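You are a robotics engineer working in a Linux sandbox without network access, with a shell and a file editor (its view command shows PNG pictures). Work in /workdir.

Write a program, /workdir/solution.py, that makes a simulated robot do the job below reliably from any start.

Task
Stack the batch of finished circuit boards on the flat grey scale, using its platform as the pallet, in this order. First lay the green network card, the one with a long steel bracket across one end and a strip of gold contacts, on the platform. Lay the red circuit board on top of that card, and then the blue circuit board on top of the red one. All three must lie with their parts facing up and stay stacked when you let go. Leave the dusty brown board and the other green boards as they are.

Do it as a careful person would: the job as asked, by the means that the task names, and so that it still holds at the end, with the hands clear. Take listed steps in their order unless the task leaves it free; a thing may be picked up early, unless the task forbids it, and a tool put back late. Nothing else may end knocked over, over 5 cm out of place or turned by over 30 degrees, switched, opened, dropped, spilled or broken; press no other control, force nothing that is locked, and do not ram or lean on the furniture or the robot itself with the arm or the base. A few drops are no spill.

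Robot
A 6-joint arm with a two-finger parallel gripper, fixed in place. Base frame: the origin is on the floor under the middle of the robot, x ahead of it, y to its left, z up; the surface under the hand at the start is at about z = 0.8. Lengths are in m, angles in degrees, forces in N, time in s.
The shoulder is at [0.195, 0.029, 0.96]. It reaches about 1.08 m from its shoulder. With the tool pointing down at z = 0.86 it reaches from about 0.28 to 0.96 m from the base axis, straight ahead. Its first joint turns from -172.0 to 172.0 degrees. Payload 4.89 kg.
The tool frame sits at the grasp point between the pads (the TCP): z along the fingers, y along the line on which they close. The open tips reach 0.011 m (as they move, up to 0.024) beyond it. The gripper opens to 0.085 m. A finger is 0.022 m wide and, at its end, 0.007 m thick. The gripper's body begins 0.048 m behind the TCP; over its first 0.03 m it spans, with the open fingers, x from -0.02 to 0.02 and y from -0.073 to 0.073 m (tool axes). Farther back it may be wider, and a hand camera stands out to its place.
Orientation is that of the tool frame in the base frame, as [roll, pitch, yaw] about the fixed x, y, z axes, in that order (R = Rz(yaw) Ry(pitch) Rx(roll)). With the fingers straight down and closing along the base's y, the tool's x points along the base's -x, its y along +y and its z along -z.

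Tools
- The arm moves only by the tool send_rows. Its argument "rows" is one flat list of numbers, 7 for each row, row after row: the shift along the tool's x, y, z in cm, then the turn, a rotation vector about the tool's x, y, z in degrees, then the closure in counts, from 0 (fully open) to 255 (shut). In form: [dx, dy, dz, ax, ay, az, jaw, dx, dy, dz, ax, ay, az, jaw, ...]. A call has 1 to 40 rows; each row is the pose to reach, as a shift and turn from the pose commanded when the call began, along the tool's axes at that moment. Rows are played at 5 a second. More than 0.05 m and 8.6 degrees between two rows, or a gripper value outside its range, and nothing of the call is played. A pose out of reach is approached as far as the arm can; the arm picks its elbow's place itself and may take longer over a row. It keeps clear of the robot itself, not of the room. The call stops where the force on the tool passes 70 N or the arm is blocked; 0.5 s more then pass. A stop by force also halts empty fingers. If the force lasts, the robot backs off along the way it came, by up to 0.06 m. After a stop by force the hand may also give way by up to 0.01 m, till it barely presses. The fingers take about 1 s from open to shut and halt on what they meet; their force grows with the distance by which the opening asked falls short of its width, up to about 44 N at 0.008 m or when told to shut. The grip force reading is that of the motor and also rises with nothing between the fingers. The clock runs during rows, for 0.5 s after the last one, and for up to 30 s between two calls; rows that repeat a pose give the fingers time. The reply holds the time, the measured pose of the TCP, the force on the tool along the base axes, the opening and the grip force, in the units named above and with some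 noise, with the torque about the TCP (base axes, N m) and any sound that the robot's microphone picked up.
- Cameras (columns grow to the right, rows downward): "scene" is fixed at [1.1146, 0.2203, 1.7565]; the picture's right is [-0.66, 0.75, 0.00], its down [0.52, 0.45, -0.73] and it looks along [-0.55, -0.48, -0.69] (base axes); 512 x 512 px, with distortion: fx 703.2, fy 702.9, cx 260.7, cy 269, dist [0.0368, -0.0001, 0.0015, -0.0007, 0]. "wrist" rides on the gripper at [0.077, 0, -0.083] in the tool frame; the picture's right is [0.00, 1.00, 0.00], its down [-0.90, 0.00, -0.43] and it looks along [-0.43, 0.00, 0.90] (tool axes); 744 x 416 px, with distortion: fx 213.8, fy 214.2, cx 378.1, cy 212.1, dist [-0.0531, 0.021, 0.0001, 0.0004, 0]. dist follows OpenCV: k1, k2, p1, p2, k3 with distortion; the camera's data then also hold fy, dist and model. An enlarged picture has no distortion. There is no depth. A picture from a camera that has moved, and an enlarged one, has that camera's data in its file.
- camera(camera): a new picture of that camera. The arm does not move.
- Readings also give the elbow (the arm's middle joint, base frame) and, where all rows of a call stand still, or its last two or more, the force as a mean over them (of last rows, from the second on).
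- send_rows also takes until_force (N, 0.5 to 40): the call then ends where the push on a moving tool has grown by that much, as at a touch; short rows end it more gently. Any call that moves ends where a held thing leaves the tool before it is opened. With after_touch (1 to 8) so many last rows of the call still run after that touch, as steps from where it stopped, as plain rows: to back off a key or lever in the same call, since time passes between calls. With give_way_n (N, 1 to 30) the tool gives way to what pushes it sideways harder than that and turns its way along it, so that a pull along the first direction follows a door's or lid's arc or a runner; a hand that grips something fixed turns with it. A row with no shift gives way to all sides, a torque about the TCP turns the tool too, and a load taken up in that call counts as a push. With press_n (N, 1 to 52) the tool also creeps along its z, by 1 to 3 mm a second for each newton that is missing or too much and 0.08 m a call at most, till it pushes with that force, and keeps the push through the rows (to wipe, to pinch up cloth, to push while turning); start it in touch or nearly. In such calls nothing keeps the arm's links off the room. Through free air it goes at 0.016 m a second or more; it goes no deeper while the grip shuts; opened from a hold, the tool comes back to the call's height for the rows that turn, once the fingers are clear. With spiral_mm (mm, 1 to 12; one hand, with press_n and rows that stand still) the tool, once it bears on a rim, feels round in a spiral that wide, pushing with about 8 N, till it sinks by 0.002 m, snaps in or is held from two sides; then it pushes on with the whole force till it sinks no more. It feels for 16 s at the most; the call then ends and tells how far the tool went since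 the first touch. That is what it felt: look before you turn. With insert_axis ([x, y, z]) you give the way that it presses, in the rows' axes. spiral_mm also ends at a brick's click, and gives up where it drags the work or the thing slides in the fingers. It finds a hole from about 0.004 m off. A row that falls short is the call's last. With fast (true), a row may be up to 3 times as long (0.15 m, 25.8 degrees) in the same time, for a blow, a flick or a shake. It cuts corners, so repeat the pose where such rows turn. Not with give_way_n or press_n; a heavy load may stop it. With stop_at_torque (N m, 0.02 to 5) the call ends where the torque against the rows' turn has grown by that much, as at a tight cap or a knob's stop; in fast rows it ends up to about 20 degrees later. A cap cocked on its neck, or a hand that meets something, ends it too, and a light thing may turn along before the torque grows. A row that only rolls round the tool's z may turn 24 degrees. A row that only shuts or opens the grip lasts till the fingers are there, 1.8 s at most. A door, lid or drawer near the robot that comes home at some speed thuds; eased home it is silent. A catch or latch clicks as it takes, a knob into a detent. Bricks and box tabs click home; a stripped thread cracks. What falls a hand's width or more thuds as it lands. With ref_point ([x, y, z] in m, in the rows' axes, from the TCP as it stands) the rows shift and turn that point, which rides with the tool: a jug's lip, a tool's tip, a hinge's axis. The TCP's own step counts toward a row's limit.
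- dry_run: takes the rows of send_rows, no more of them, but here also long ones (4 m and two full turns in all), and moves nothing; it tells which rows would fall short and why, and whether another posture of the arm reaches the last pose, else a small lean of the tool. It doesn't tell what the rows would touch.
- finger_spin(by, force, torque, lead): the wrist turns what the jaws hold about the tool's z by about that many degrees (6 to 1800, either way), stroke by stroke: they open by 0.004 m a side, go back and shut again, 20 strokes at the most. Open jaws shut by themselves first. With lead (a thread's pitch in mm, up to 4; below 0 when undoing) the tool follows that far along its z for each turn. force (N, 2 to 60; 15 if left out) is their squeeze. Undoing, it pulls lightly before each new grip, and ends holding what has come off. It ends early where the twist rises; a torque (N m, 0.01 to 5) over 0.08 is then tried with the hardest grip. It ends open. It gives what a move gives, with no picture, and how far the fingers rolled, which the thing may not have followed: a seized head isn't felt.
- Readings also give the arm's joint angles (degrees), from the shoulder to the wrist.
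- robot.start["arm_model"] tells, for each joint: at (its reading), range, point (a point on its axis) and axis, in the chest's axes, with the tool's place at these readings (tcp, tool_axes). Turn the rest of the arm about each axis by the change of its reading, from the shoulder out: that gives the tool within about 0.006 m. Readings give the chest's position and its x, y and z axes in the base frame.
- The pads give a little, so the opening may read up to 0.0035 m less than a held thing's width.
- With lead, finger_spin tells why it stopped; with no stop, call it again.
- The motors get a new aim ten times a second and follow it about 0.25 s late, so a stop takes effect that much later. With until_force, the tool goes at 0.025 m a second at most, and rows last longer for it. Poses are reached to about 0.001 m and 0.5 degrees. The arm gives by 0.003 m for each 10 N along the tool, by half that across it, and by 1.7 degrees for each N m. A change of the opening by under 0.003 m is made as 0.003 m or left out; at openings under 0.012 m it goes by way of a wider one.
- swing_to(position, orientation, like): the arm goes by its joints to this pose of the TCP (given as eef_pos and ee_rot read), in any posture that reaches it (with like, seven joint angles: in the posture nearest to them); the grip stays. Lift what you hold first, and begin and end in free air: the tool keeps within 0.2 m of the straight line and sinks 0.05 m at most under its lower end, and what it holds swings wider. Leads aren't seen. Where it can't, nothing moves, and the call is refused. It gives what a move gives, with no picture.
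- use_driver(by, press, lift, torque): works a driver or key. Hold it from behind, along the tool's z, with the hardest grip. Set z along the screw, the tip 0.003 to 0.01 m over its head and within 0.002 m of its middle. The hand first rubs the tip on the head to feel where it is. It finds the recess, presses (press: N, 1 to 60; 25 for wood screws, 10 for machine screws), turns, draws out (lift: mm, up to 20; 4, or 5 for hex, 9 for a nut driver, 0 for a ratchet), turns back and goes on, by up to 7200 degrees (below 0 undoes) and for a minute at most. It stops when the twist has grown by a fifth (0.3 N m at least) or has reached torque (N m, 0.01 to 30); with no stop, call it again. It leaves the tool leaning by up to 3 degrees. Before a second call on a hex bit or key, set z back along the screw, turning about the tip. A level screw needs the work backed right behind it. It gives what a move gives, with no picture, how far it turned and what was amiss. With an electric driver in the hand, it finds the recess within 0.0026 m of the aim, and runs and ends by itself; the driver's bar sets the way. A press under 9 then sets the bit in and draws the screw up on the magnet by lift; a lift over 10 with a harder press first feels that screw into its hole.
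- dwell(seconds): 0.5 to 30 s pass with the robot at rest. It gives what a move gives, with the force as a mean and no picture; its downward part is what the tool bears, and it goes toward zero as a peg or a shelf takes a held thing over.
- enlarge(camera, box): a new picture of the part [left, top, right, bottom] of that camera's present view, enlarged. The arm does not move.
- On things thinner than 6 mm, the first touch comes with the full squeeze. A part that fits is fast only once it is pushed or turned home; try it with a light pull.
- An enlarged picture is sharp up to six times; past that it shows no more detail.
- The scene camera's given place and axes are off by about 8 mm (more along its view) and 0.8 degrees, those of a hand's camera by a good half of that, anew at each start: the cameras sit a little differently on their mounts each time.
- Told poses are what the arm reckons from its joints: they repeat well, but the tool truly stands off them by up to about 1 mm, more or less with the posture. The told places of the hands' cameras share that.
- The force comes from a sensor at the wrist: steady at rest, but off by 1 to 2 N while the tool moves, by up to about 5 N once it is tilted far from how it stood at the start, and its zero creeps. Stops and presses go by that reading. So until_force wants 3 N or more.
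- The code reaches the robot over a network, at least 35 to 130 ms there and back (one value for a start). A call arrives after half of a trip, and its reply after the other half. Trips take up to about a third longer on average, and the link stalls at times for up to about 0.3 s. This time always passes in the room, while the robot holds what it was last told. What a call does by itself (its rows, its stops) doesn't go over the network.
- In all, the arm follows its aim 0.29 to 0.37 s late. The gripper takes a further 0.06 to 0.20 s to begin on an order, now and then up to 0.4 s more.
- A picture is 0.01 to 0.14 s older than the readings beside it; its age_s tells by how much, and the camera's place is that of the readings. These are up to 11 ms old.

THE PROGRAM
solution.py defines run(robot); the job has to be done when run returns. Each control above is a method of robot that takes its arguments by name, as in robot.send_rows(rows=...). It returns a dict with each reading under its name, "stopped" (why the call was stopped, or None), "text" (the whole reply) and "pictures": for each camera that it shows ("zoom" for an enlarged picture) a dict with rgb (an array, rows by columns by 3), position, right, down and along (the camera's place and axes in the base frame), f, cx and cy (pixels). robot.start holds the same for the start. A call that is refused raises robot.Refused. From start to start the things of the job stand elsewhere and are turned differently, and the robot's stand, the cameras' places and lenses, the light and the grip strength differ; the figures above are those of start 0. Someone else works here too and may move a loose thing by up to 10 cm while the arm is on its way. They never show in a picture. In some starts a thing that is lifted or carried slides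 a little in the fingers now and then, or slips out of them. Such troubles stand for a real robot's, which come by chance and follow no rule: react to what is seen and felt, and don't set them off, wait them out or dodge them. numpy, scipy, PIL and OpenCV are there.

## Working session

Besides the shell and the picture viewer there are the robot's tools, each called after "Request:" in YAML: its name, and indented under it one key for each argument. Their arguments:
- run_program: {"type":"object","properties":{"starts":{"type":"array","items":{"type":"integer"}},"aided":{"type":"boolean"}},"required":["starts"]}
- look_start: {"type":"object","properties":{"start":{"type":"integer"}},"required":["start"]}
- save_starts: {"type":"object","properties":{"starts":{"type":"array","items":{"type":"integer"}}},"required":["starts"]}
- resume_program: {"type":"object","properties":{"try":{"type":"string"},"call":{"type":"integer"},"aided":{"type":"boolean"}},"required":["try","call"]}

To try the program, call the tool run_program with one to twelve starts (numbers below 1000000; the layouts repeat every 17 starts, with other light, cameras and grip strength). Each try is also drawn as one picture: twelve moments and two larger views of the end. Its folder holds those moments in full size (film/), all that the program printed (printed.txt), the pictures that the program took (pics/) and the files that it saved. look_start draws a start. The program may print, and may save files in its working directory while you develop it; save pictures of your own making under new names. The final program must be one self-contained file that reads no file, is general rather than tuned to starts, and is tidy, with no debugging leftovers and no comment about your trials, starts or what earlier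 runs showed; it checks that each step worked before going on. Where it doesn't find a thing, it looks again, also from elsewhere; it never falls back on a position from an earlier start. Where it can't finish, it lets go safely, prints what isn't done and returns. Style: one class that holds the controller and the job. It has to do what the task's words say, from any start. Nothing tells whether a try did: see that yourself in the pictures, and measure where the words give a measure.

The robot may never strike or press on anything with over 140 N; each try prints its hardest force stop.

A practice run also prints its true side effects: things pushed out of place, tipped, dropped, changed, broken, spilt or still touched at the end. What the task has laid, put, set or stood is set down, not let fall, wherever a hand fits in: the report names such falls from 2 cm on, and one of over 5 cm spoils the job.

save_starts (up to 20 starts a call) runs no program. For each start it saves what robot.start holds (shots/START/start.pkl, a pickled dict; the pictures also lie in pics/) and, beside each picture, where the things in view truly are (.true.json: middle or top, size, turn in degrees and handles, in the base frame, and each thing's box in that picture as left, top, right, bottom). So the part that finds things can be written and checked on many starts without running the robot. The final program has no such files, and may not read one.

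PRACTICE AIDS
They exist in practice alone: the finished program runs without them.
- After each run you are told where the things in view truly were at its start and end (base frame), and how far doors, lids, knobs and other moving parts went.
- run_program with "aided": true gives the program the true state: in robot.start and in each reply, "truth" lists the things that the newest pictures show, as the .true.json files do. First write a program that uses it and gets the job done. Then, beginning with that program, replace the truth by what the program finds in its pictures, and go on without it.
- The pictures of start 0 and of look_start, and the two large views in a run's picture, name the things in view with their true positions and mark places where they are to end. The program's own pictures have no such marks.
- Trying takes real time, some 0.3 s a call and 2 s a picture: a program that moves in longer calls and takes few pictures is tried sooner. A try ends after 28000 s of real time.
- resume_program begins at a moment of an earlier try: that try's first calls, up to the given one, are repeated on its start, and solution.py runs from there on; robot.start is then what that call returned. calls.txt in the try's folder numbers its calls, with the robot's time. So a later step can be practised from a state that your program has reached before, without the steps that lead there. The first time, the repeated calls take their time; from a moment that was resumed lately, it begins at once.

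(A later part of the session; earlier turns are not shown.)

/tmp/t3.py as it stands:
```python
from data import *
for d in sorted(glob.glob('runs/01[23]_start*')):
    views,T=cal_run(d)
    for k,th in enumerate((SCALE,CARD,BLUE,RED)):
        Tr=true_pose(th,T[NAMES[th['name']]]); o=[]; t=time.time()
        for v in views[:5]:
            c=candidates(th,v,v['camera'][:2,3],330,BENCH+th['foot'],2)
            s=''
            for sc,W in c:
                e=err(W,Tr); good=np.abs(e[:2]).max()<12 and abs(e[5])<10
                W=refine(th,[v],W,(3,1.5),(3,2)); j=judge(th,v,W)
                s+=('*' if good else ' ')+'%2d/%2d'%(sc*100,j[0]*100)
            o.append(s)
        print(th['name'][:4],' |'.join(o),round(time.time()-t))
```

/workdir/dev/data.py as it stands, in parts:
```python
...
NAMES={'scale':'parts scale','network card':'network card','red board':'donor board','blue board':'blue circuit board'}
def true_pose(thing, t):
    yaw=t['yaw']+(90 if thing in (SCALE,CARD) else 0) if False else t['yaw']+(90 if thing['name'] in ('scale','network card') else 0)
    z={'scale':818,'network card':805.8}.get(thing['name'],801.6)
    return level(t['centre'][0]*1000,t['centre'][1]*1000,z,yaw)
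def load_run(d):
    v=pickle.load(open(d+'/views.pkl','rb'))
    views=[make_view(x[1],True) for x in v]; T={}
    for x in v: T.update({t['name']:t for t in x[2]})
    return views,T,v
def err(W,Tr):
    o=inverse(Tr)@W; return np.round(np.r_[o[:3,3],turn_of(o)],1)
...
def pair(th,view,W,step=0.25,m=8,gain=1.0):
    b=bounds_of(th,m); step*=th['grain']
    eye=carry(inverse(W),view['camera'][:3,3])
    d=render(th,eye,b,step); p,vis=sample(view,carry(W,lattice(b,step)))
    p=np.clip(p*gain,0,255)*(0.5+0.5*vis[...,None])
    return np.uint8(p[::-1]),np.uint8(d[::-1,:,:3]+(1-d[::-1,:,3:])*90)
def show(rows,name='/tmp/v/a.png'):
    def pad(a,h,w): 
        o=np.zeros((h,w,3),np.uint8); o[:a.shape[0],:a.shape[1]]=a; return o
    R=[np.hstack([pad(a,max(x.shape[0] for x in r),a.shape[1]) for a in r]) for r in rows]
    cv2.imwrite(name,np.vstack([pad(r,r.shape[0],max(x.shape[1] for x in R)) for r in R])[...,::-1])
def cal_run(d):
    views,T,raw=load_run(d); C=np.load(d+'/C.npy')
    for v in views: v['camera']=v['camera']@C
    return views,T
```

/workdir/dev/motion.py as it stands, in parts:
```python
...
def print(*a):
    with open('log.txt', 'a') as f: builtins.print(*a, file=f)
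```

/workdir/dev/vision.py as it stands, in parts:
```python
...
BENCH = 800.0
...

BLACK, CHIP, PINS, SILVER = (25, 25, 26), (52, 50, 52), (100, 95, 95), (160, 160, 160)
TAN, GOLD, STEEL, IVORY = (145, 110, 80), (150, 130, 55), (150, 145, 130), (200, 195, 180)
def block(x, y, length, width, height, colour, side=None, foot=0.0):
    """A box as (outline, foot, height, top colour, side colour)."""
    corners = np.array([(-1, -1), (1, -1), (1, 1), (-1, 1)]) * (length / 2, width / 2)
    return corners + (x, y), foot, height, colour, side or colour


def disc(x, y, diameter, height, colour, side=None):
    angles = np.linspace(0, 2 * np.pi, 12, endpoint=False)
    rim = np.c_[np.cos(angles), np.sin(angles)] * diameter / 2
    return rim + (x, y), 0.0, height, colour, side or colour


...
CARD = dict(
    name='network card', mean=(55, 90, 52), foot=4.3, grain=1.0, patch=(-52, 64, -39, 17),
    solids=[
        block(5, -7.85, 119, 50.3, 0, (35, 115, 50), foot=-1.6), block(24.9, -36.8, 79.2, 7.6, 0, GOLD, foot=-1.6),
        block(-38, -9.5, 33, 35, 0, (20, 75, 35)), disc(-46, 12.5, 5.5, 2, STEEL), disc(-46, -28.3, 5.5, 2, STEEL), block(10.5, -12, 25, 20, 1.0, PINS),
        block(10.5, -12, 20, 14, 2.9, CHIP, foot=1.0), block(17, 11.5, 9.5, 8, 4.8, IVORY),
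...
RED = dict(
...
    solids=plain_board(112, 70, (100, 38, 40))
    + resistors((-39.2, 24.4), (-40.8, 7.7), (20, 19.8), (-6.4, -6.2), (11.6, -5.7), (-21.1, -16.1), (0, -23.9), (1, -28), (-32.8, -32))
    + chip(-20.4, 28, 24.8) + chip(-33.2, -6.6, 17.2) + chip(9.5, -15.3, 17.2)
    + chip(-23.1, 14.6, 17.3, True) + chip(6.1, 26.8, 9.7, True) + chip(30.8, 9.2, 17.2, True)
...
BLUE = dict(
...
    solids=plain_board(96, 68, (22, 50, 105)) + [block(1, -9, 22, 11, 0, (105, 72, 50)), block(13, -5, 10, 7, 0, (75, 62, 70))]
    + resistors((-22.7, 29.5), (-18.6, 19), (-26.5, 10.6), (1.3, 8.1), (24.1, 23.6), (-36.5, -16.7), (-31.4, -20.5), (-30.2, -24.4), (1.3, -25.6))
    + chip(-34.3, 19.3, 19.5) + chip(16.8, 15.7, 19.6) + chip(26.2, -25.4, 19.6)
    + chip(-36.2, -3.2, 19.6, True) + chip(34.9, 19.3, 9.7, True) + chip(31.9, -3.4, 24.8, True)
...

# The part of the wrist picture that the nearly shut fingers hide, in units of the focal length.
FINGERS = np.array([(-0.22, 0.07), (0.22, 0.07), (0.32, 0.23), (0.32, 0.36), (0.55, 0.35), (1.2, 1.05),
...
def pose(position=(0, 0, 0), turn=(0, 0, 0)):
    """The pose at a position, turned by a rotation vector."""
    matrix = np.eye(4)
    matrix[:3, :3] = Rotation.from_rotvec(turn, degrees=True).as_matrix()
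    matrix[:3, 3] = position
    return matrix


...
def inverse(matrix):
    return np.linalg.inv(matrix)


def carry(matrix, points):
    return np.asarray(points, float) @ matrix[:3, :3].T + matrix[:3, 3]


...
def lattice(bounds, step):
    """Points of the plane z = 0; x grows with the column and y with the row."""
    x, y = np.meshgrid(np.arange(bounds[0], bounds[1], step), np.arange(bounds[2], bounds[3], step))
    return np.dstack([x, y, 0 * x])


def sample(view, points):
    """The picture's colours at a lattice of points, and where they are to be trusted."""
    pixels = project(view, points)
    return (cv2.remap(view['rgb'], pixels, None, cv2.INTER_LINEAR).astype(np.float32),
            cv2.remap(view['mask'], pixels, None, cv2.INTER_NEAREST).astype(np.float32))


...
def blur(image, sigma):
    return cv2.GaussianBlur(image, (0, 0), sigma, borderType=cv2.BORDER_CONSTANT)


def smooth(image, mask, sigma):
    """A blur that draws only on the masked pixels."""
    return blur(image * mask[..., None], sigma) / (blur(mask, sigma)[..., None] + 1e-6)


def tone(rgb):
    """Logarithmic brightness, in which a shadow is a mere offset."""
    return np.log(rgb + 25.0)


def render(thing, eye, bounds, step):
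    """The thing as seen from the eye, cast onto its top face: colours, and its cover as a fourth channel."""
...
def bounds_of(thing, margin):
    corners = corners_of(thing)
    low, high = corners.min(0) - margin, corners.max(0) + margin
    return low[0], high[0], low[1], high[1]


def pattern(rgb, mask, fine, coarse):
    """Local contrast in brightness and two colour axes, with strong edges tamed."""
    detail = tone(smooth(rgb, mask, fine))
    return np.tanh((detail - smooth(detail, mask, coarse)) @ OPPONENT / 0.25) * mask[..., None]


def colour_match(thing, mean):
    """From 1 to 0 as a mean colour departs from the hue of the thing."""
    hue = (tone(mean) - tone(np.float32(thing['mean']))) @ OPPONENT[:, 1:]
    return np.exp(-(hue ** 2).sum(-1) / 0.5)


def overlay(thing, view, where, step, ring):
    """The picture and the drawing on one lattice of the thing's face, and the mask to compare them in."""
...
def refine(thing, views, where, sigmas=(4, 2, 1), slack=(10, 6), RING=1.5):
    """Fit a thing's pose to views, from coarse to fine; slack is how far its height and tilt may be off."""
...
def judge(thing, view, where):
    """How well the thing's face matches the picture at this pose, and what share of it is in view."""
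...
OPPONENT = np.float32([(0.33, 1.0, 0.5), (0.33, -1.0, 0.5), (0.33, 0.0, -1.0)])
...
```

```bash
cd /workdir; cat > dev/opt.py <<'EOF'
from data import *
import vision, copy
def build(spec,pal):
    S=[]
    for k,x,y,l,w,h,c,*r in spec:
        side=tuple(pal[r[0]]) if r and r[0] else None; foot=r[1] if len(r)>1 else 0.0
        if foot=='top': foot=h
        if k=='b': S.append(block(x,y,l,w,h,tuple(pal[c]),side,foot))
        elif k=='d': S.append(disc(x,y,l,h,tuple(pal[c]),side))
        elif k in 'hv':
            sz=[(l-1,pal['_chip'][0]),(l,pal['_chip'][1])]; p,b=[s[::-1] if k=='v' else s for s in sz]; H=pal['_chip'][2]
            S+= [block(x,y,*p,H-1,tuple(pal['PINS'])),block(x,y,*b,H,tuple(pal['CHIP']),tuple(pal['BLACK']),foot=H-1)]
    return S
def gather(th,dirs):
    G=[]
    for d in dirs:
        views,T=cal_run(d); raw=load_run(d)[2]; n=NAMES[th['name']]
        Tr=true_pose(th,T[n]); vs=[v for v,r in zip(views,raw) if r[0]==n and judge(th,v,Tr)[1]>0.4]
        if vs: G.append([vs,Tr,Tr])
    return G
def optimise(th,spec,pal,G,fixed,rounds=4,fixh=()):
    B=bounds_of(th,3); pts=lattice(B,0.5)
    for rd in range(rounds):
        th['solids']=build(spec,pal); D=[]
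        for g in G:
            g[2]=refine(th,g[0],g[1],(2,1),slack=(0.5,0.1) if len(g[0])<3 else (3,0.2),RING=-1)
            for v in g[0]:
                W=refine(th,[v],g[2],(1,),slack=(0.05,0.02),RING=-1)
                eye=carry(inverse(W),v['camera'][:3,3]); p,vis=sample(v,carry(W,pts))
                m=vis*cv2.erode(np.float32(render(th,eye,B,0.5)[...,3]>0.5),np.ones((5,5)))
                P=pattern(p,m,1.2,12); D.append((eye,m,P/np.sqrt((P**2).sum()),blur(m,1.8)[...,None]+1e-6,blur(m,12)[...,None]+1e-6))
        def f():
            t=dict(th,solids=build(spec,pal)); s=0
            for eye,m,P,n1,n2 in D:
                r=render(t,eye,B,0.5); r=r[...,:3]/np.maximum(r[...,3:],0.01)
                d=tone(blur(r*m[...,None],1.8)/n1); dm=d*m[...,None]
                lo=cv2.resize(blur(cv2.resize(dm,None,fx=.25,fy=.25,interpolation=cv2.INTER_AREA),3),dm.shape[1::-1])/n2
                Q=np.tanh((d-lo)@OPPONENT/0.25)*m[...,None]; s+=(P*Q).sum()/np.sqrt((Q**2).sum())
            return s/len(D)
        best=f(); print('round',rd,round(best,3),[err(g[2],g[1]) for g in G[:2]],flush=True)
        def tryit(L,i,st,lo=0,hi=255,idx=None):
            nonlocal best
            for sg in (1,-1):
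                moved=False
                for _ in range(4):
                    old=list(L)
                    for j in (idx or [i]): L[j]=round(min(hi,max(lo,L[j]+sg*st)),1)
                    v=f()
                    if v>best+2e-5: best=v; moved=True
                    else: L[:]=old; break
                if moved: break
        for k,c in pal.items():
            if k in fixed: continue
            if k[0]=='_':
                for i in range(3): tryit(c,i,0.3,1)
            else:
                tryit(c,0,8,idx=[0,1,2])
                for i in range(3): tryit(c,i,5)
        for n,s in enumerate(spec):
            if n in fixed: continue
            for i in (1,2): tryit(s,i,0.6 if rd<2 else 0.3,-200,200)
            for i in ((3,4) if s[0]=='b' else (3,)): tryit(s,i,1 if rd<2 else 0.5,0.5,200)
            if s[5]>0 and s[0] in 'bd' and n not in fixh: tryit(s,5,0.5,0.5,15)
    th['solids']=build(spec,pal); print('final',best); print(pal); [print(s) for s in spec]
    pickle.dump((spec,pal),open('/workdir/dev/'+th['name'][:3]+'.pkl','wb'))
dirs=sorted(glob.glob('runs/01[234]_start*'))
if __name__=='__main__':
  cv2.setNumThreads(1)
  if sys.argv[1]=='card':
    pal=dict(GREEN=[35,115,50],DARK=[20,75,35],GOLD=[150,130,55],BLACK=[25,25,26],CHIP=[60,58,62],PINS=[100,95,90],STEEL=[110,110,100],IVORY=[200,195,180],PRINT=[90,150,100],TAN=[120,100,60],GREY=[60,62,60],NAVY=[30,70,130])
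    spec=[['b',5,-7.85,119,50.3,0,'GREEN',None,-1.6],['b',24.9,-36.8,79.2,7.6,0,'GOLD',None,-1.6],['b',-38,-9.5,33,35,0,'DARK'],
     ['b',-29,15,26,3,0,'PRINT'],['b',19.5,-30,20,2.5,0,'PRINT'],['b',14,2.5,23,2.5,0,'PRINT'],['b',26,-11,4,16,0,'PRINT'],['b',-6,-12,4,14,0,'PRINT'],['b',53,-22,19,2,0,'PRINT'],['b',0.7,-36.8,1.5,7.6,0,'GREY'],['b',49.7,-36.8,1.5,7.6,0,'GREY'],
     ['b',1.5,9.3,5,6,1,'TAN'],['b',-12,-24,5,2.5,1,'BLACK'],['b',37.5,-15,3,3,1,'BLACK'],['b',-45,-23,6,3,3,'NAVY'],
     ['d',-46,12.5,5.5,0,2,'STEEL'],['d',-46,-28.3,5.5,0,2,'STEEL'],['b',10.5,-12,25,20,1,'PINS'],['b',10.5,-12,20,14,2.9,'CHIP',None,1.0],['b',10.5,-11,14,4,2.9,'PINS',None,'top'],
     ['b',17,11.5,9.5,8,4.8,'IVORY','STEEL'],['b',27,10,4,10,4,'STEEL','BLACK'],['b',53.5,-1,18,36,4.2,'GREY','BLACK'],['b',53.5,-1,12,36,4.2,'BLACK',None,'top'],['b',53.5,-8,7,13,4.2,'DARK',None,'top'],
     ['b',-33,-12.5,12,19,5.9,'BLACK'],['b',-33,-12.5,5,14,5.9,'GREY',None,'top'],['b',-48,4,12,5,4,'BLACK'],
     ['d',-16.5,8.5,4,0,9.3,'STEEL','BLACK'],['d',-6.3,-26.7,4,0,9.3,'STEEL','BLACK'],['d',39.5,-8.7,4,0,9.3,'STEEL','BLACK'],['b',-47,-13.5,14,15,11,'GREY','BLACK'],['b',-46,-13.5,9,9,11,'TAN',None,'top']]
    optimise(CARD,spec,pal,gather(CARD,dirs),{'GREEN',0,1},fixh=(28,29,30))
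  else:
    base=dict(BLACK=[25,25,26],CHIP=[52,50,52],PINS=[100,95,95],SILVER=[160,160,160],TAN=[145,110,80],BRASS=[75,60,36],_chip=[8.6,6.4,3.7])
    def common(L,Wd,res,ch,hdr,caps,labels):
        s=[['b',0,0,L,Wd,0,'PCB',None,-1.6]]+[['d',i*(L/2-4),j*(Wd/2-4),3,0,0,'BLACK'] for i in (-1,1) for j in (-1,1)]
        s+=labels+[['b',x,y,6,2.2,1.5,'TAN'] for x,y in res]+[[k,x,y,l,0,0,'CHIP'] for k,x,y,l in ch]+[['b',*hdr,25.4,5,6,'BRASS','BLACK']]+[['d',x,y,d,0,h,'SILVER','BLACK'] for x,y,d,h in caps]
        return s
    spec=common(112,70,((-39.2,24.4),(-40.8,7.7),(20,19.8),(-6.4,-6.2),(11.6,-5.7),(-21.1,-16.1),(0,-23.9),(1,-28),(-32.8,-32)),(('h',-20.4,28,24.8),('h',-33.2,-6.6,17.2),('h',9.5,-15.3,17.2),('v',-23.1,14.6,17.3),('v',6.1,26.8,9.7),('v',30.8,9.2,17.2)),(35,-24.1),((29.6,-3.1,5.6,6.2),(41.8,15.8,5.6,7.9),(-36,18.8,5.6,7.9),(-11.8,-21.5,5.6,8.2)),[['b',0,-32,24,2.5,0,'PRINT']])
    optimise(RED,spec,dict(copy.deepcopy(base),PCB=[100,38,40],PRINT=[130,80,80]),gather(RED,dirs),{'PCB',0,1,2,3,4},rounds=3)
    spec=common(96,68,((-22.7,29.5),(-18.6,19),(-26.5,10.6),(1.3,8.1),(24.1,23.6),(-36.5,-16.7),(-31.4,-20.5),(-30.2,-24.4),(1.3,-25.6)),(('h',-34.3,19.3,19.5),('h',16.8,15.7,19.6),('h',26.2,-25.4,19.6),('v',-36.2,-3.2,19.6),('v',34.9,19.3,9.7),('v',31.9,-3.4,24.8)),(1.3,23.8),((-22.2,-6.2,4.5,6.4),(-35.8,28.6,4.5,6.6),(43.5,-20.8,5.6,8.5)),[['b',0,-31,22,2.5,0,'PRINT'],['b',1,-9,22,11,0,'RUST'],['b',13,-5,10,6,0,'RUST']])
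    optimise(BLUE,spec,dict(copy.deepcopy(base),PCB=[22,50,105],PRINT=[70,95,135],RUST=[105,72,50]),gather(BLUE,dirs),{'PCB',0,1,2,3,4},rounds=3)
EOF
(timeout 570 dev/py dev/opt.py card > /tmp/card.txt 2>&1 &); timeout 570 dev/py dev/opt.py rb > /tmp/rb.txt 2>&1; sleep 3; cat /tmp/card.txt /tmp/rb.txt | tr -d "'" 
```

```text
round 0 0.664 [array([ 0.4,  0.6, -0.2, -0. ,  0. , -0.3]), array([ 1.7,  1. , -0.1,  0. ,  0. , -0. ])]
round 1 0.744 [array([ 0.4,  0.4,  0.1,  0. ,  0. , -0.3]), array([ 1.6,  0.7, -0. ,  0. ,  0. , -0.2])]
round 2 0.756 [array([ 0.2,  0.2,  0.3, -0. , -0. , -0.1]), array([ 1.4,  0.6,  0.1, -0. ,  0. , -0. ])]
round 3 0.762 [array([ 0.2,  0.2,  0.3, -0. , -0. , -0. ]), array([ 1.4,  0.5,  0.1, -0. , -0. ,  0.1])]
final 0.7662647
{GREEN: [35, 115, 50], DARK: [25, 70, 35], GOLD: [216, 156, 66], BLACK: [30, 40, 26], CHIP: [65, 58, 57], PINS: [149, 134, 114], STEEL: [88, 98, 68], IVORY: [255, 240, 215], PRINT: [142, 192, 127], TAN: [108, 113, 73], GREY: [89, 106, 84], NAVY: [27, 77, 107]}
[b, 5, -7.85, 119, 50.3, 0, GREEN, None, -1.6]
[b, 24.9, -36.8, 79.2, 7.6, 0, GOLD, None, -1.6]
[b, -38.6, -9.2, 33, 34, 0, DARK]
[b, -29.6, 15.9, 24.5, 2.5, 0, PRINT]
[b, 19.2, -29.4, 19.5, 3.5, 0, PRINT]
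[b, 13.4, 2.5, 19, 2.5, 0, PRINT]
[b, 27.2, -10.7, 3, 12.5, 0, PRINT]
[b, -4.5, -11.4, 7.5, 11.5, 0, PRINT]
[b, 52.1, -24.4, 19, 1.5, 0, PRINT]
[b, 0.7, -39.2, 0.5, 7.6, 0, GREY]
[b, 48.5, -39.2, 0.5, 7.6, 0, GREY]
[b, 1.5, 9.0, 9.5, 7, 1, TAN]
[b, -11.4, -23.4, 8, 3.0, 1.0, BLACK]
[b, 38.1, -14.4, 3, 5, 1, BLACK]
[b, -43.8, -23.0, 5, 2.5, 4.0, NAVY]
[d, -46.9, 12.8, 8.5, 0, 0.5, STEEL]
[d, -46, -27.7, 5.5, 0, 0.5, STEEL]
[b, 10.8, -11.4, 23, 19, 1, PINS]
[b, 10.2, -11.7, 20.0, 14, 1.4, CHIP, None, 1.0]
[b, 9.9, -10.4, 13, 2.5, 3.4, PINS, None, top]
[b, 16.4, 12.7, 9.5, 8, 5.3, IVORY, STEEL]
[b, 26.4, 10, 5, 10, 3.0, STEEL, BLACK]
[b, 53.2, -0.4, 18.0, 37, 6.2, GREY, BLACK]
[b, 53.5, -1.9, 12.5, 36.5, 3.2, BLACK, None, top]
[b, 52.9, -7.7, 7.5, 15.5, 2.7, DARK, None, top]
[b, -31.5, -11.6, 15.5, 19.5, 4.4, BLACK]
[b, -30.6, -11.6, 4, 16.5, 5.4, GREY, None, top]
[b, -50.4, 4.6, 11, 17.0, 5.0, BLACK]
[d, -15.9, 9.7, 5.5, 0, 9.3, STEEL, BLACK]
[d, -6.0, -26.7, 4.5, 0, 9.3, STEEL, BLACK]
[d, 39.5, -8.7, 4, 0, 9.3, STEEL, BLACK]
[b, -48.5, -11.7, 18.0, 15.5, 11.0, GREY, BLACK]
[b, -44.8, -11.7, 10, 8.5, 11.5, TAN, None, top]
round 0 0.749 [array([-1.3, -0.3,  0.1, -0. ,  0. ,  0.5]), array([-0.1, -0.5,  0.2, -0. , -0. ,  0.1])]
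round 1 0.78 [array([-1.2, -0.4,  0.3,  0. ,  0. ,  0.4]), array([ 0.1, -0.6,  0.5, -0. , -0. , -0. ])]
round 2 0.79 [array([-1.3, -0.4,  0.3,  0. ,  0. ,  0.5]), array([-0. , -0.7,  0.2, -0. , -0. ,  0.2])]
final 0.7973182
{BLACK: [10, 0, 0], CHIP: [62, 50, 57], PINS: [104, 69, 74], SILVER: [180, 155, 160], TAN: [158, 108, 88], BRASS: [70, 45, 36], _chip: [8.6, 5.5, 2.8], PCB: [100, 38, 40], PRINT: [166, 96, 96]}
[b, 0, 0, 112, 70, 0, PCB, None, -1.6]
[d, -52.0, -31.0, 3, 0, 0, BLACK]
[d, -52.0, 31.0, 3, 0, 0, BLACK]
[d, 52.0, -31.0, 3, 0, 0, BLACK]
[d, 52.0, 31.0, 3, 0, 0, BLACK]
[b, 0, -32, 24, 2.0, 0, PRINT]
[b, -39.2, 24.4, 7, 1.7, 1.5, TAN]
[b, -40.8, 7.7, 8.5, 1.2, 2.0, TAN]
[b, 20.3, 19.8, 7.5, 1.2, 1.5, TAN]
[b, -6.4, -6.2, 7, 1.2, 2.5, TAN]
[b, 11.6, -5.7, 7, 0.7, 2.5, TAN]
[b, -21.4, -15.8, 7, 1.7, 1.5, TAN]
[b, 0, -23.9, 7, 1.7, 1.0, TAN]
[b, 1, -28, 7, 1.2, 3.0, TAN]
[b, -32.8, -31.7, 7, 1.2, 2.0, TAN]
[h, -20.4, 28.6, 24.3, 0, 0, CHIP]
[h, -33.2, -6.3, 17.2, 0, 0, CHIP]
[h, 9.5, -15.3, 17.2, 0, 0, CHIP]
[v, -23.7, 14.9, 17.8, 0, 0, CHIP]
[v, 6.1, 27.1, 10.2, 0, 0, CHIP]
[v, 31.1, 9.2, 17.2, 0, 0, CHIP]
[b, 34.4, -24.1, 24.4, 5, 5.5, BRASS, BLACK]
[d, 29.3, -3.1, 4.1, 0, 5.2, SILVER, BLACK]
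[d, 41.8, 15.8, 4.1, 0, 7.4, SILVER, BLACK]
[d, -35.7, 18.2, 4.6, 0, 7.4, SILVER, BLACK]
[d, -11.8, -21.5, 4.6, 0, 7.2, SILVER, BLACK]
round 0 0.647 [array([-0.2, -1.2,  0.7, -0. ,  0. ,  0.3]), array([-0.4, -0.9,  0.8, -0. ,  0. , -0.5])]
round 1 0.725 [array([-0.3, -1.3,  0.4, -0. ,  0. ,  0.2]), array([-0.6, -1.1,  0.2, -0. ,  0. , -0.5])]
round 2 0.739 [array([-0.3, -1.3,  0.3, -0. ,  0. ,  0.3]), array([-0.6, -1.1,  0.2, -0. ,  0. , -0.5])]
final 0.7451133
{BLACK: [0, 10, 25], CHIP: [34, 47, 59], PINS: [35, 55, 95], SILVER: [87, 107, 112], TAN: [109, 99, 74], BRASS: [26, 31, 32], _chip: [8.6, 5.8, 2.5], PCB: [22, 50, 105], PRINT: [79, 124, 184], RUST: [77, 69, 52]}
[b, 0, 0, 96, 68, 0, PCB, None, -1.6]
[d, -44.0, -30.0, 3, 0, 0, BLACK]
[d, -44.0, 30.0, 3, 0, 0, BLACK]
[d, 44.0, -30.0, 3, 0, 0, BLACK]
[d, 44.0, 30.0, 3, 0, 0, BLACK]
[b, 0, -31, 22, 2.5, 0, PRINT]
[b, 1.6, -8.7, 23, 11, 0, RUST]
[b, 14.8, -5.6, 8, 6.5, 0, RUST]
[b, -22.7, 29.8, 6, 1.7, 2.5, TAN]
[b, -18.3, 19, 6.0, 1.7, 2.0, TAN]
[b, -26.2, 10.6, 5, 2.2, 2.0, TAN]
[b, 1.6, 8.1, 6, 1.2, 3.0, TAN]
[b, 24.4, 23.6, 6, 1.7, 2.0, TAN]
[b, -35.9, -16.7, 4, 2.2, 3.0, TAN]
[b, -31.7, -20.5, 5, 2.2, 2.5, TAN]
[b, -30.2, -24.4, 5, 2.2, 3.5, TAN]
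[b, 1.3, -25.9, 6, 2.2, 2.0, TAN]
[h, -33.4, 19.9, 20.5, 0, 0, CHIP]
[h, 16.8, 16.3, 20.1, 0, 0, CHIP]
[h, 26.2, -25.4, 21.1, 0, 0, CHIP]
[v, -36.2, -3.5, 19.1, 0, 0, CHIP]
[v, 35.5, 19.6, 9.7, 0, 0, CHIP]
[v, 31.9, -3.7, 24.8, 0, 0, CHIP]
[b, 1.9, 23.8, 24.4, 5, 5.5, BRASS, BLACK]
[d, -22.2, -6.2, 4.5, 0, 6.4, SILVER, BLACK]
[d, -35.8, 29.2, 3.5, 0, 6.6, SILVER, BLACK]
[d, 43.2, -20.8, 4.6, 0, 8.0, SILVER, BLACK]
```

```bash
cd /workdir; python - <<'EOF'
s=open('dev/vision.py').read()
a=s.index("BLACK, CHIP, PINS"); b=s.index("# The part of the wrist picture")
new='''BLACK, CHIP, GREY, PINS = (22, 24, 24), (52, 52, 56), (85, 95, 82), (85, 78, 85)
SILVER, STEEL, IVORY, TAN = (145, 145, 145), (95, 100, 80), (230, 220, 200), (135, 105, 78)
GOLD, BRASS, RUST = (195, 150, 62), (55, 44, 34), (88, 70, 52)
GREEN, DARK_GREEN, PALE_GREEN = (35, 115, 50), (25, 70, 35), (130, 180, 122)


def block(x, y, length, width, height, colour, side=None, foot=0.0):
    """A box as (outline, foot, height, top colour, side colour)."""
    corners = np.array([(-1, -1), (1, -1), (1, 1), (-1, 1)]) * (length / 2, width / 2)
    return corners + (x, y), foot, height, colour, side or colour


def mark(x, y, length, width, colour, height=0.0):
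    return block(x, y, length, width, height, colour, foot=height)


def disc(x, y, diameter, height, colour, side=None):
    angles = np.linspace(0, 2 * np.pi, 12, endpoint=False)
    rim = np.c_[np.cos(angles), np.sin(angles)] * diameter / 2
    return rim + (x, y), 0.0, height, colour, side or colour


def rounded_slab(length, width, radius, depth, colour):
    angles = np.radians([90 * quarter + part for quarter in range(4) for part in range(0, 91, 15)])
    signs = np.repeat([(1, 1), (-1, 1), (-1, -1), (1, -1)], 7, axis=0)
    rim = signs * (length / 2 - radius, width / 2 - radius) + radius * np.c_[np.cos(angles), np.sin(angles)]
    return rim, -depth, 0.0, colour, BLACK


def circuit_board(length, width, colour, marks, resistors, chips_along, chips_across, header, capacitors):
    """The solids of a board from its parts list, the low ones first."""
    solids = [block(0, 0, length, width, 0, colour, foot=-1.6), *marks]
    solids += [disc(i * (length / 2 - 4), j * (width / 2 - 4), 3, 0, BLACK) for i in (-1, 1) for j in (-1, 1)]
    solids += [block(x, y, 6.5, 1.6, 2.2, TAN) for x, y in resistors]
    for chips, order in ((chips_along, 1), (chips_across, -1)):
        for x, y, size in chips:
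            solids.append(block(x, y, *(size - 1, 8.6)[::order], 1.7, PINS))
            solids.append(block(x, y, *(size, 5.7)[::order], 2.7, CHIP, BLACK, foot=1.7))
    solids.append(block(*header, 24.4, 5, 5.5, BRASS, BLACK))
    return solids + [disc(x, y, 4.4, height, SILVER, BLACK) for x, y, height in capacitors]


SCALE = dict(
    name='scale', mean=(120, 122, 122), foot=18.0, grain=2.0, patch=(-120, 120, -95, 95),
    solids=[rounded_slab(220, 170, 20, 6, (120, 122, 122)), mark(-89, 0, 28, 60, (140, 165, 140)),
            disc(-87, -55, 18, 2, CHIP)])

CARD = dict(
    name='network card', mean=(60, 95, 55), foot=4.3, grain=1.0, patch=(-52, 64, -39, 17),
    bracket=[block(-60, 0, 11, 121, 14.1, STEEL, foot=-4.3)],
    solids=[
        block(5, -7.85, 119, 50.3, 0, GREEN, foot=-1.6), block(24.9, -36.8, 79.2, 7.6, 0, GOLD, foot=-1.6),
        mark(-38.6, -9.2, 32, 34, DARK_GREEN), mark(-29.6, 15.9, 24.5, 2.5, PALE_GREEN),
        mark(19.2, -29.4, 19.5, 3, PALE_GREEN), mark(13.4, 2.5, 19, 2.5, PALE_GREEN),
        mark(27.2, -10.7, 3, 12.5, PALE_GREEN), mark(-5, -11.4, 5, 11.5, PALE_GREEN),
        mark(52.1, -24.4, 19, 1.5, PALE_GREEN), mark(0.7, -37, 0.8, 7, GREY), mark(49, -37, 0.8, 7, GREY),
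        block(1.5, 9, 8, 7, 1, (110, 110, 72)), block(-11.4, -23.4, 7, 3, 1, BLACK), block(38.1, -14.4, 3, 4.5, 1, BLACK),
        disc(-46.5, 12.8, 6, 0.5, STEEL), disc(-46, -27.7, 5.5, 0.5, STEEL),
        block(10.8, -11.4, 23, 19, 1, (145, 132, 114)), block(10.2, -11.7, 20, 14, 2, CHIP, foot=1),
        mark(9.9, -10.4, 13, 2.5, SILVER, 2), block(26.4, 10, 5, 10, 3, STEEL, BLACK),
        block(16.4, 12.5, 9.5, 8, 5.3, IVORY, STEEL), block(53.2, -0.4, 18, 37, 4.5, GREY, BLACK),
        mark(53.5, -1, 12.5, 36, BLACK, 4.5), mark(53, -7.7, 7.5, 15.5, DARK_GREEN, 3),
        block(-31.8, -11.6, 14.5, 19.5, 5, BLACK), mark(-30.6, -11.6, 4, 16.5, GREY, 5), block(-49, 4.3, 11, 7, 5, BLACK),
        disc(-16.1, 9.3, 4.4, 9.3, STEEL, BLACK), disc(-6, -26.7, 4.4, 9.3, STEEL, BLACK), disc(39.5, -8.7, 4.4, 9.3, STEEL, BLACK),
        block(-47.5, -11.9, 15, 15.5, 11.5, GREY, BLACK), mark(-44.8, -11.7, 10, 8.5, TAN, 11.5)])

RED = dict(
    name='red board', mean=(85, 42, 43), foot=1.6, grain=1.0, patch=(-56, 56, -35, 35),
    solids=circuit_board(
        112, 70, (100, 38, 40), marks=[mark(0, -32, 24, 2, (160, 96, 96))],
        resistors=[(-39.2, 24.4), (-40.8, 7.7), (20.3, 19.8), (-6.4, -6.2), (11.6, -5.7), (-21.4, -15.8),
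                   (0, -23.9), (1, -28), (-32.8, -31.7)],
        chips_along=[(-20.4, 28.5, 24.5), (-33.2, -6.3, 17.2), (9.5, -15.3, 17.2)],
        chips_across=[(-23.6, 14.9, 17.5), (6.1, 27.1, 10), (31.1, 9.2, 17.2)], header=(34.5, -24.1),
        capacitors=[(29.3, -3.1, 5.5), (41.8, 15.8, 7.4), (-35.7, 18.3, 7.4), (-11.8, -21.5, 7.4)]))

BLUE = dict(
    name='blue board', mean=(42, 54, 85), foot=1.6, grain=1.0, patch=(-48, 48, -34, 34),
    solids=circuit_board(
        96, 68, (22, 50, 105),
        marks=[mark(0, -31, 22, 2.5, (80, 120, 175)), mark(1.6, -8.7, 23, 11, RUST), mark(14.8, -5.6, 8, 6.5, RUST)],
        resistors=[(-22.7, 29.8), (-18.3, 19), (-26.2, 10.6), (1.6, 8.1), (24.4, 23.6), (-35.9, -16.7),
                   (-31.7, -20.5), (-30.2, -24.4), (1.3, -25.9)],
        chips_along=[(-33.6, 19.8, 20), (16.8, 16.2, 20), (26.2, -25.4, 20)],
        chips_across=[(-36.2, -3.5, 19.5), (35.4, 19.6, 9.7), (31.9, -3.7, 24.8)], header=(1.8, 23.8),
        capacitors=[(-22.2, -6.2, 6.4), (-35.8, 29, 6.6), (43.2, -20.8, 8)]))

'''
s=s[:a]+new+s[b:]
s=s.replace("""    hue = (tone(mean) - tone(np.float32(thing['mean']))) @ OPPONENT[:, 1:]
    return np.exp(-(hue ** 2).sum(-1) / 0.5)""","""    hue, own = [tone(np.float32(colour)) @ OPPONENT[:, 1:] for colour in (mean, thing['mean'])]
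    return np.exp(-((hue - own) ** 2).sum(-1) / (0.12 + 0.3 * own @ own))""")
open('dev/vision.py','w').write(s)
EOF
cat > /tmp/t1.py <<'EOF'
from data import *
dirs=sorted(glob.glob('runs/01[234]_start*'))
for th in (CARD,RED,BLUE,SCALE):
  E={}; hues=[]
  for d in dirs:
    views,T=cal_run(d); raw=load_run(d)[2]; n=NAMES[th['name']]
    Tr=true_pose(th,T[n]); vs=[v for v,r in zip(views,raw) if r[0]==n and judge(th,v,Tr)[1]>0.4]
    W=refine(th,vs,Tr,(2,1),slack=(0.5,0.1),RING=-1)
    for v in vs:
        o=overlay(th,v,W,1,-1); hues.append(tone(o[2][o[4]>0].mean(0))@OPPONENT)
        for R in (1.5,-1):
            E.setdefault(R,[]).append(np.r_[err(refine(th,[v],W@pose((3,-3,3),(2,-2,4)),RING=R),W),judge(th,v,W)])
  for R in E: e=np.array(E[R]); print(th['name'],R,len(e),'mean',e.mean(0).round(1),'rms',e.std(0).round(1)[:6],'max',np.abs(e).max(0).round(1)[:6],'minscore',e[:,6].min().round(2))
  print('  hue',np.mean(hues,0).round(2),np.std(hues,0).round(2),(tone(np.float32(th['mean']))@OPPONENT).round(2))
EOF
dev/py /tmp/t1.py; sed -i 's/01\[23\]/014/' /tmp/t3.py; dev/py /tmp/t3.py
```

```text
network card 1.5 12 mean [ 1.6 -0.3 -3.1 -0.5 -0.4 -0.3  0.8  0.8] rms [2.3 0.9 4.3 1.8 2.  0.3] max [ 9.   2.9 16.4  2.4  3.   1. ] minscore 0.56
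network card -1 12 mean [ 0.1 -0.  -0.   0.   0.9  0.   0.8  0.8] rms [0.2 0.2 0.6 0.9 1.3 0.3] max [0.6 0.4 1.2 1.8 2.5 0.7] minscore 0.56
  hue [ 4.55 -0.33  0.12] [0.11 0.02 0.03] [ 4.49 -0.34  0.23]
red board 1.5 10 mean [ 0.  -0.  -0.1 -0.   0.4  0.   0.7  0.9] rms [0.1 0.1 0.4 0.5 0.5 0.1] max [0.2 0.3 0.8 0.8 1.  0.2] minscore 0.69
red board -1 10 mean [0.  0.  0.  0.4 0.2 0.  0.7 0.9] rms [0.1 0.1 0.5 0.7 0.6 0.1] max [0.3 0.2 1.  2.  1.  0.2] minscore 0.69
  hue [4.48 0.32 0.21] [0.14 0.04 0.04] [4.33 0.5  0.23]
blue board 1.5 12 mean [ 1.8 -0.5 -1.6 -0.9  3.1 -0.5  0.6  0.8] rms [2.8 0.7 2.4 1.1 3.2 1. ] max [7.1 1.7 5.9 2.6 8.1 2. ] minscore 0.31
blue board -1 12 mean [-0.8  0.4  1.3  0.6 -0.8  0.4  0.6  0.8] rms [2.1 0.8 2.5 2.  2.8 0.7] max [5.8 2.1 6.8 5.1 7.2 1.8] minscore 0.31
  hue [ 4.73 -0.08 -0.17] [0.2  0.03 0.06] [ 4.38 -0.16 -0.41]
scale 1.5 8 mean [-1.6  0.3 -1.7 -0.4 -0.4 -0.4  0.5  0.9] rms [0.3 3.1 1.  0.8 0.4 1.2] max [2.1 4.7 3.4 1.2 1.1 2. ] minscore 0.25
scale -1 8 mean [ 8.   1.5 14.8 -2.1  5.1  2.3  0.5  0.9] rms [12.1  5.4  9.8  5.6  6.8  1. ] max [29.4  7.8 34.3  9.6 17.6  3.7] minscore 0.25
  hue [ 4.83 -0.03  0.01] [0.15 0.02 0.03] [ 4.94 -0.01 -0.01]
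scal  31/ 3 30/16 | 66/ 0 66/ 2 | 32/-1 31/ 2 | 37/49 29/25 | 64/ 5*60/35 4
netw  22/19 21/21 | 21/20 20/17 |*50/67 28/10 |*57/77 25/ 8 | 20/18 19/16 12
blue  22/13 20/10 |*39/53 25/12 |*50/62 26/61 | 15/12 14/-4 | 20/14 18/15 10
red  *47/78 20/13 |*46/77 19/12 | 11/ 3 10/ 6 |  7/ 3  7/ 5 |*30/66 18/13 11
scal  33/11 27/ 0 | 39/ 0 37/ 0 | 31/ 0 29/17 | 62/18*57/40 |*75/63 74/ 4 4
netw  21/20 20/18 | 22/18 21/19 |*50/65 28/ 7 |*51/75 22/ 4 | 22/22 21/19 11
blue  24/21 23/19 |*51/63 24/63 |*42/54 21/54 | 14/ 7 13/-11 | 18/14 16/ 7 10
red  *45/78 21/11 |*47/78 21/12 | 13/ 0 12/ 0 |  8/ 8  7/ 3 |*39/67 18/14 10
```

```bash
cd /workdir; sed -i 's/mean=(42, 54, 85)/mean=(62, 70, 94)/; s/mean=(85, 42, 43)/mean=(90, 55, 56)/; s/mean=(60, 95, 55)/mean=(58, 94, 62)/' dev/vision.py; cat > /tmp/t2.py <<'EOF'
from data import *
dirs=sorted(glob.glob('runs/01[234]_start*')); rows=[]
for th in (BLUE,SCALE):
  L=[]
  for d in dirs:
    views,T=cal_run(d); raw=load_run(d)[2]; n=NAMES[th['name']]
    Tr=true_pose(th,T[n]); vs=[v for v,r in zip(views,raw) if r[0]==n and judge(th,v,Tr)[1]>0.4]
    W=refine(th,vs,Tr,(2,1),slack=(0.5,0.1),RING=-1 if th is BLUE else 1.5)
    for v in vs:
        X=refine(th,[v],W@pose((3,-3,3),(2,-2,4)),RING=-1 if th is BLUE else 1.5)
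        L.append((judge(th,v,X)[0],d[-7:],err(X,Tr),pair(th,v,W,m=10)[0],judge(th,v,X)[1]))
  L.sort(key=lambda x:x[0])
  for x in L[:4]: print(th['name'],round(x[0],2),*x[1:3],round(x[4],2))
  rows.append([x[3] for x in L[:3]])
show(rows)
EOF
dev/py /tmp/t2.py
```

```text
blue board 0.29 _start9 [-4.4  1.6  6.8  5.  -7.2  1.6] 0.48
blue board 0.3 _start9 [-5.   1.7  6.8  4.8 -6.5  1.6] 0.48
blue board 0.45 _start9 [ 1.3 -0.  -0.4 -0.  -0.3  0.3] 0.58
blue board 0.45 _start9 [ 1.4  0.  -0.5  0.  -0.4  0.3] 0.58
scale 0.26 _start9 [-0.  -1.3 -3.3  0.9 -0.9  0.1] 1.0
scale 0.32 start12 [ 0.5 -0.7 -2.4  0.2 -1.1 -0.2] 1.0
scale 0.38 start12 [ 0.8 -0.9 -0.3  0.3 -0.3 -0. ] 0.95
scale 0.42 _start9 [-0.4 -1.4 -0.3 -0.1 -0.3  0.1] 0.96
```

View /tmp/v/a.png

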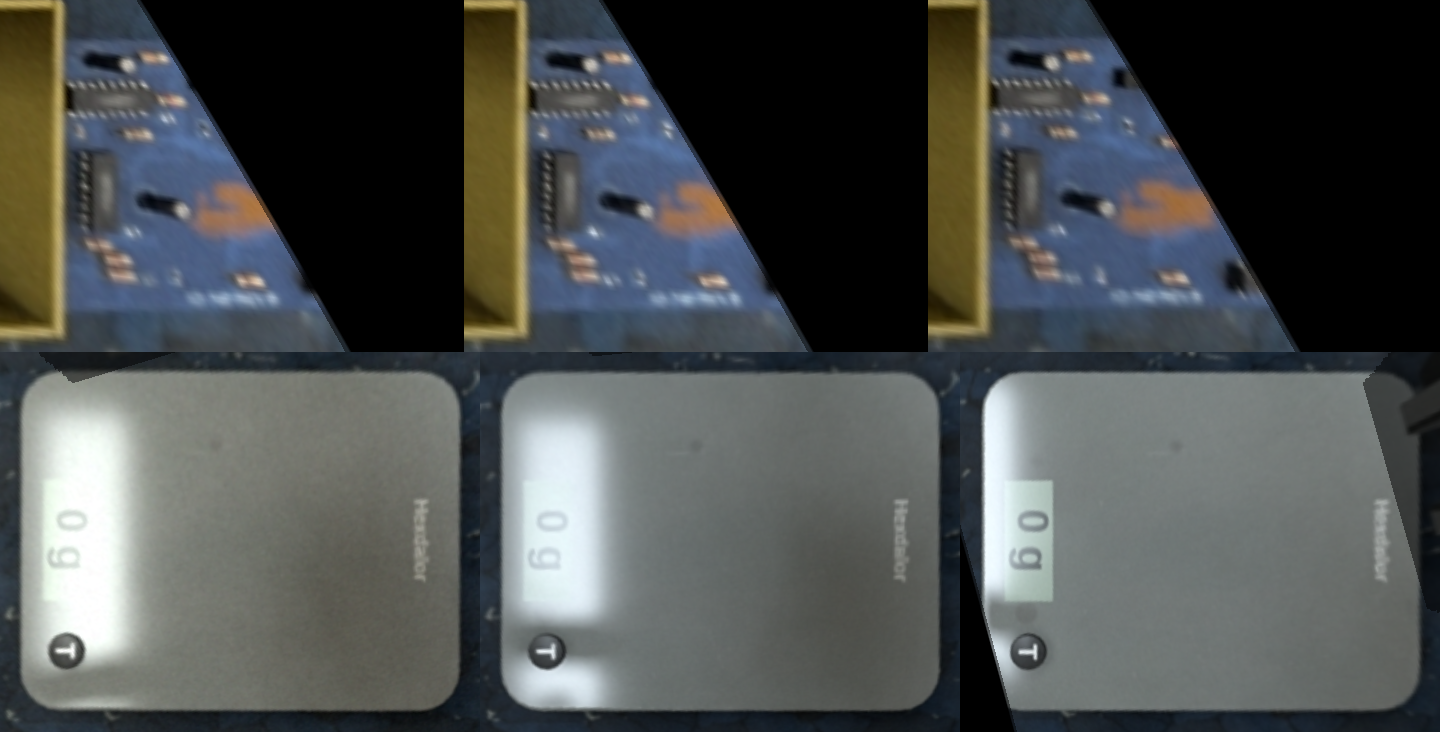

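```bash
cd /workdir; cat > /tmp/t4.py <<'EOF'
from data import *
def relief(views,bounds,step=2.0):
    points=lattice(bounds,step); heights=np.arange(0,100,4.0); costs=[]
    flat=[]
    for v in views:
        m=np.float32(v['mask']); d=tone(smooth(np.float32(v['rgb']),m,0.8)); d=d-smooth(d,m,6)
        d/=np.sqrt(smooth((d*d).mean(2,keepdims=True).repeat(3,2),m,5))+0.03
        flat.append(dict(v,rgb=d))
    for h in heights:
        S=[sample(v,points+(0,0,BENCH+h)) for v in flat]
        tot=0; cnt=0
        for i,(a,ma) in enumerate(S):
            for b,mb in S[:i]:
                both=ma*mb
                tot=tot+blur((a*b).mean(2)*both,2.5); cnt=cnt+blur(both,2.5)
        costs.append(tot/(cnt+0.3))
    costs=np.array(costs)
    return heights[costs.argmax(0)],costs.max(0),costs[0]
rows=[]
for d in ('runs/014_start9','runs/013_start15'):
    views,T=cal_run(d); t=time.time()
    B=(50,1000,-950,-50)
    H,c,c0=relief(views[:6],B); print(time.time()-t)
    im=cv2.applyColorMap(np.uint8(np.clip(H*4,0,255)),cv2.COLORMAP_TURBO)[...,::-1]*(c>0.13)[...,None]
    P=lattice(B,2.0)+(0,0,BENCH); S=[sample(v,P) for v in views[:6]]
    mos=np.nan_to_num(np.nanmedian([np.where(m[...,None]>0,p,np.nan) for p,m in S],0))
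    rows.append([np.uint8(x)[::-1] for x in (mos,im,np.dstack([np.clip(c0*600,0,255)]*3))])
show(rows)
EOF
dev/py /tmp/t4.py 2>&1 | grep -v -i warn
```

```text
  mos=np.nan_to_num(np.nanmedian([np.where(m[...,None]>0,p,np.nan) for p,m in S],0))
5.3083086013793945
4.6099138259887695
```

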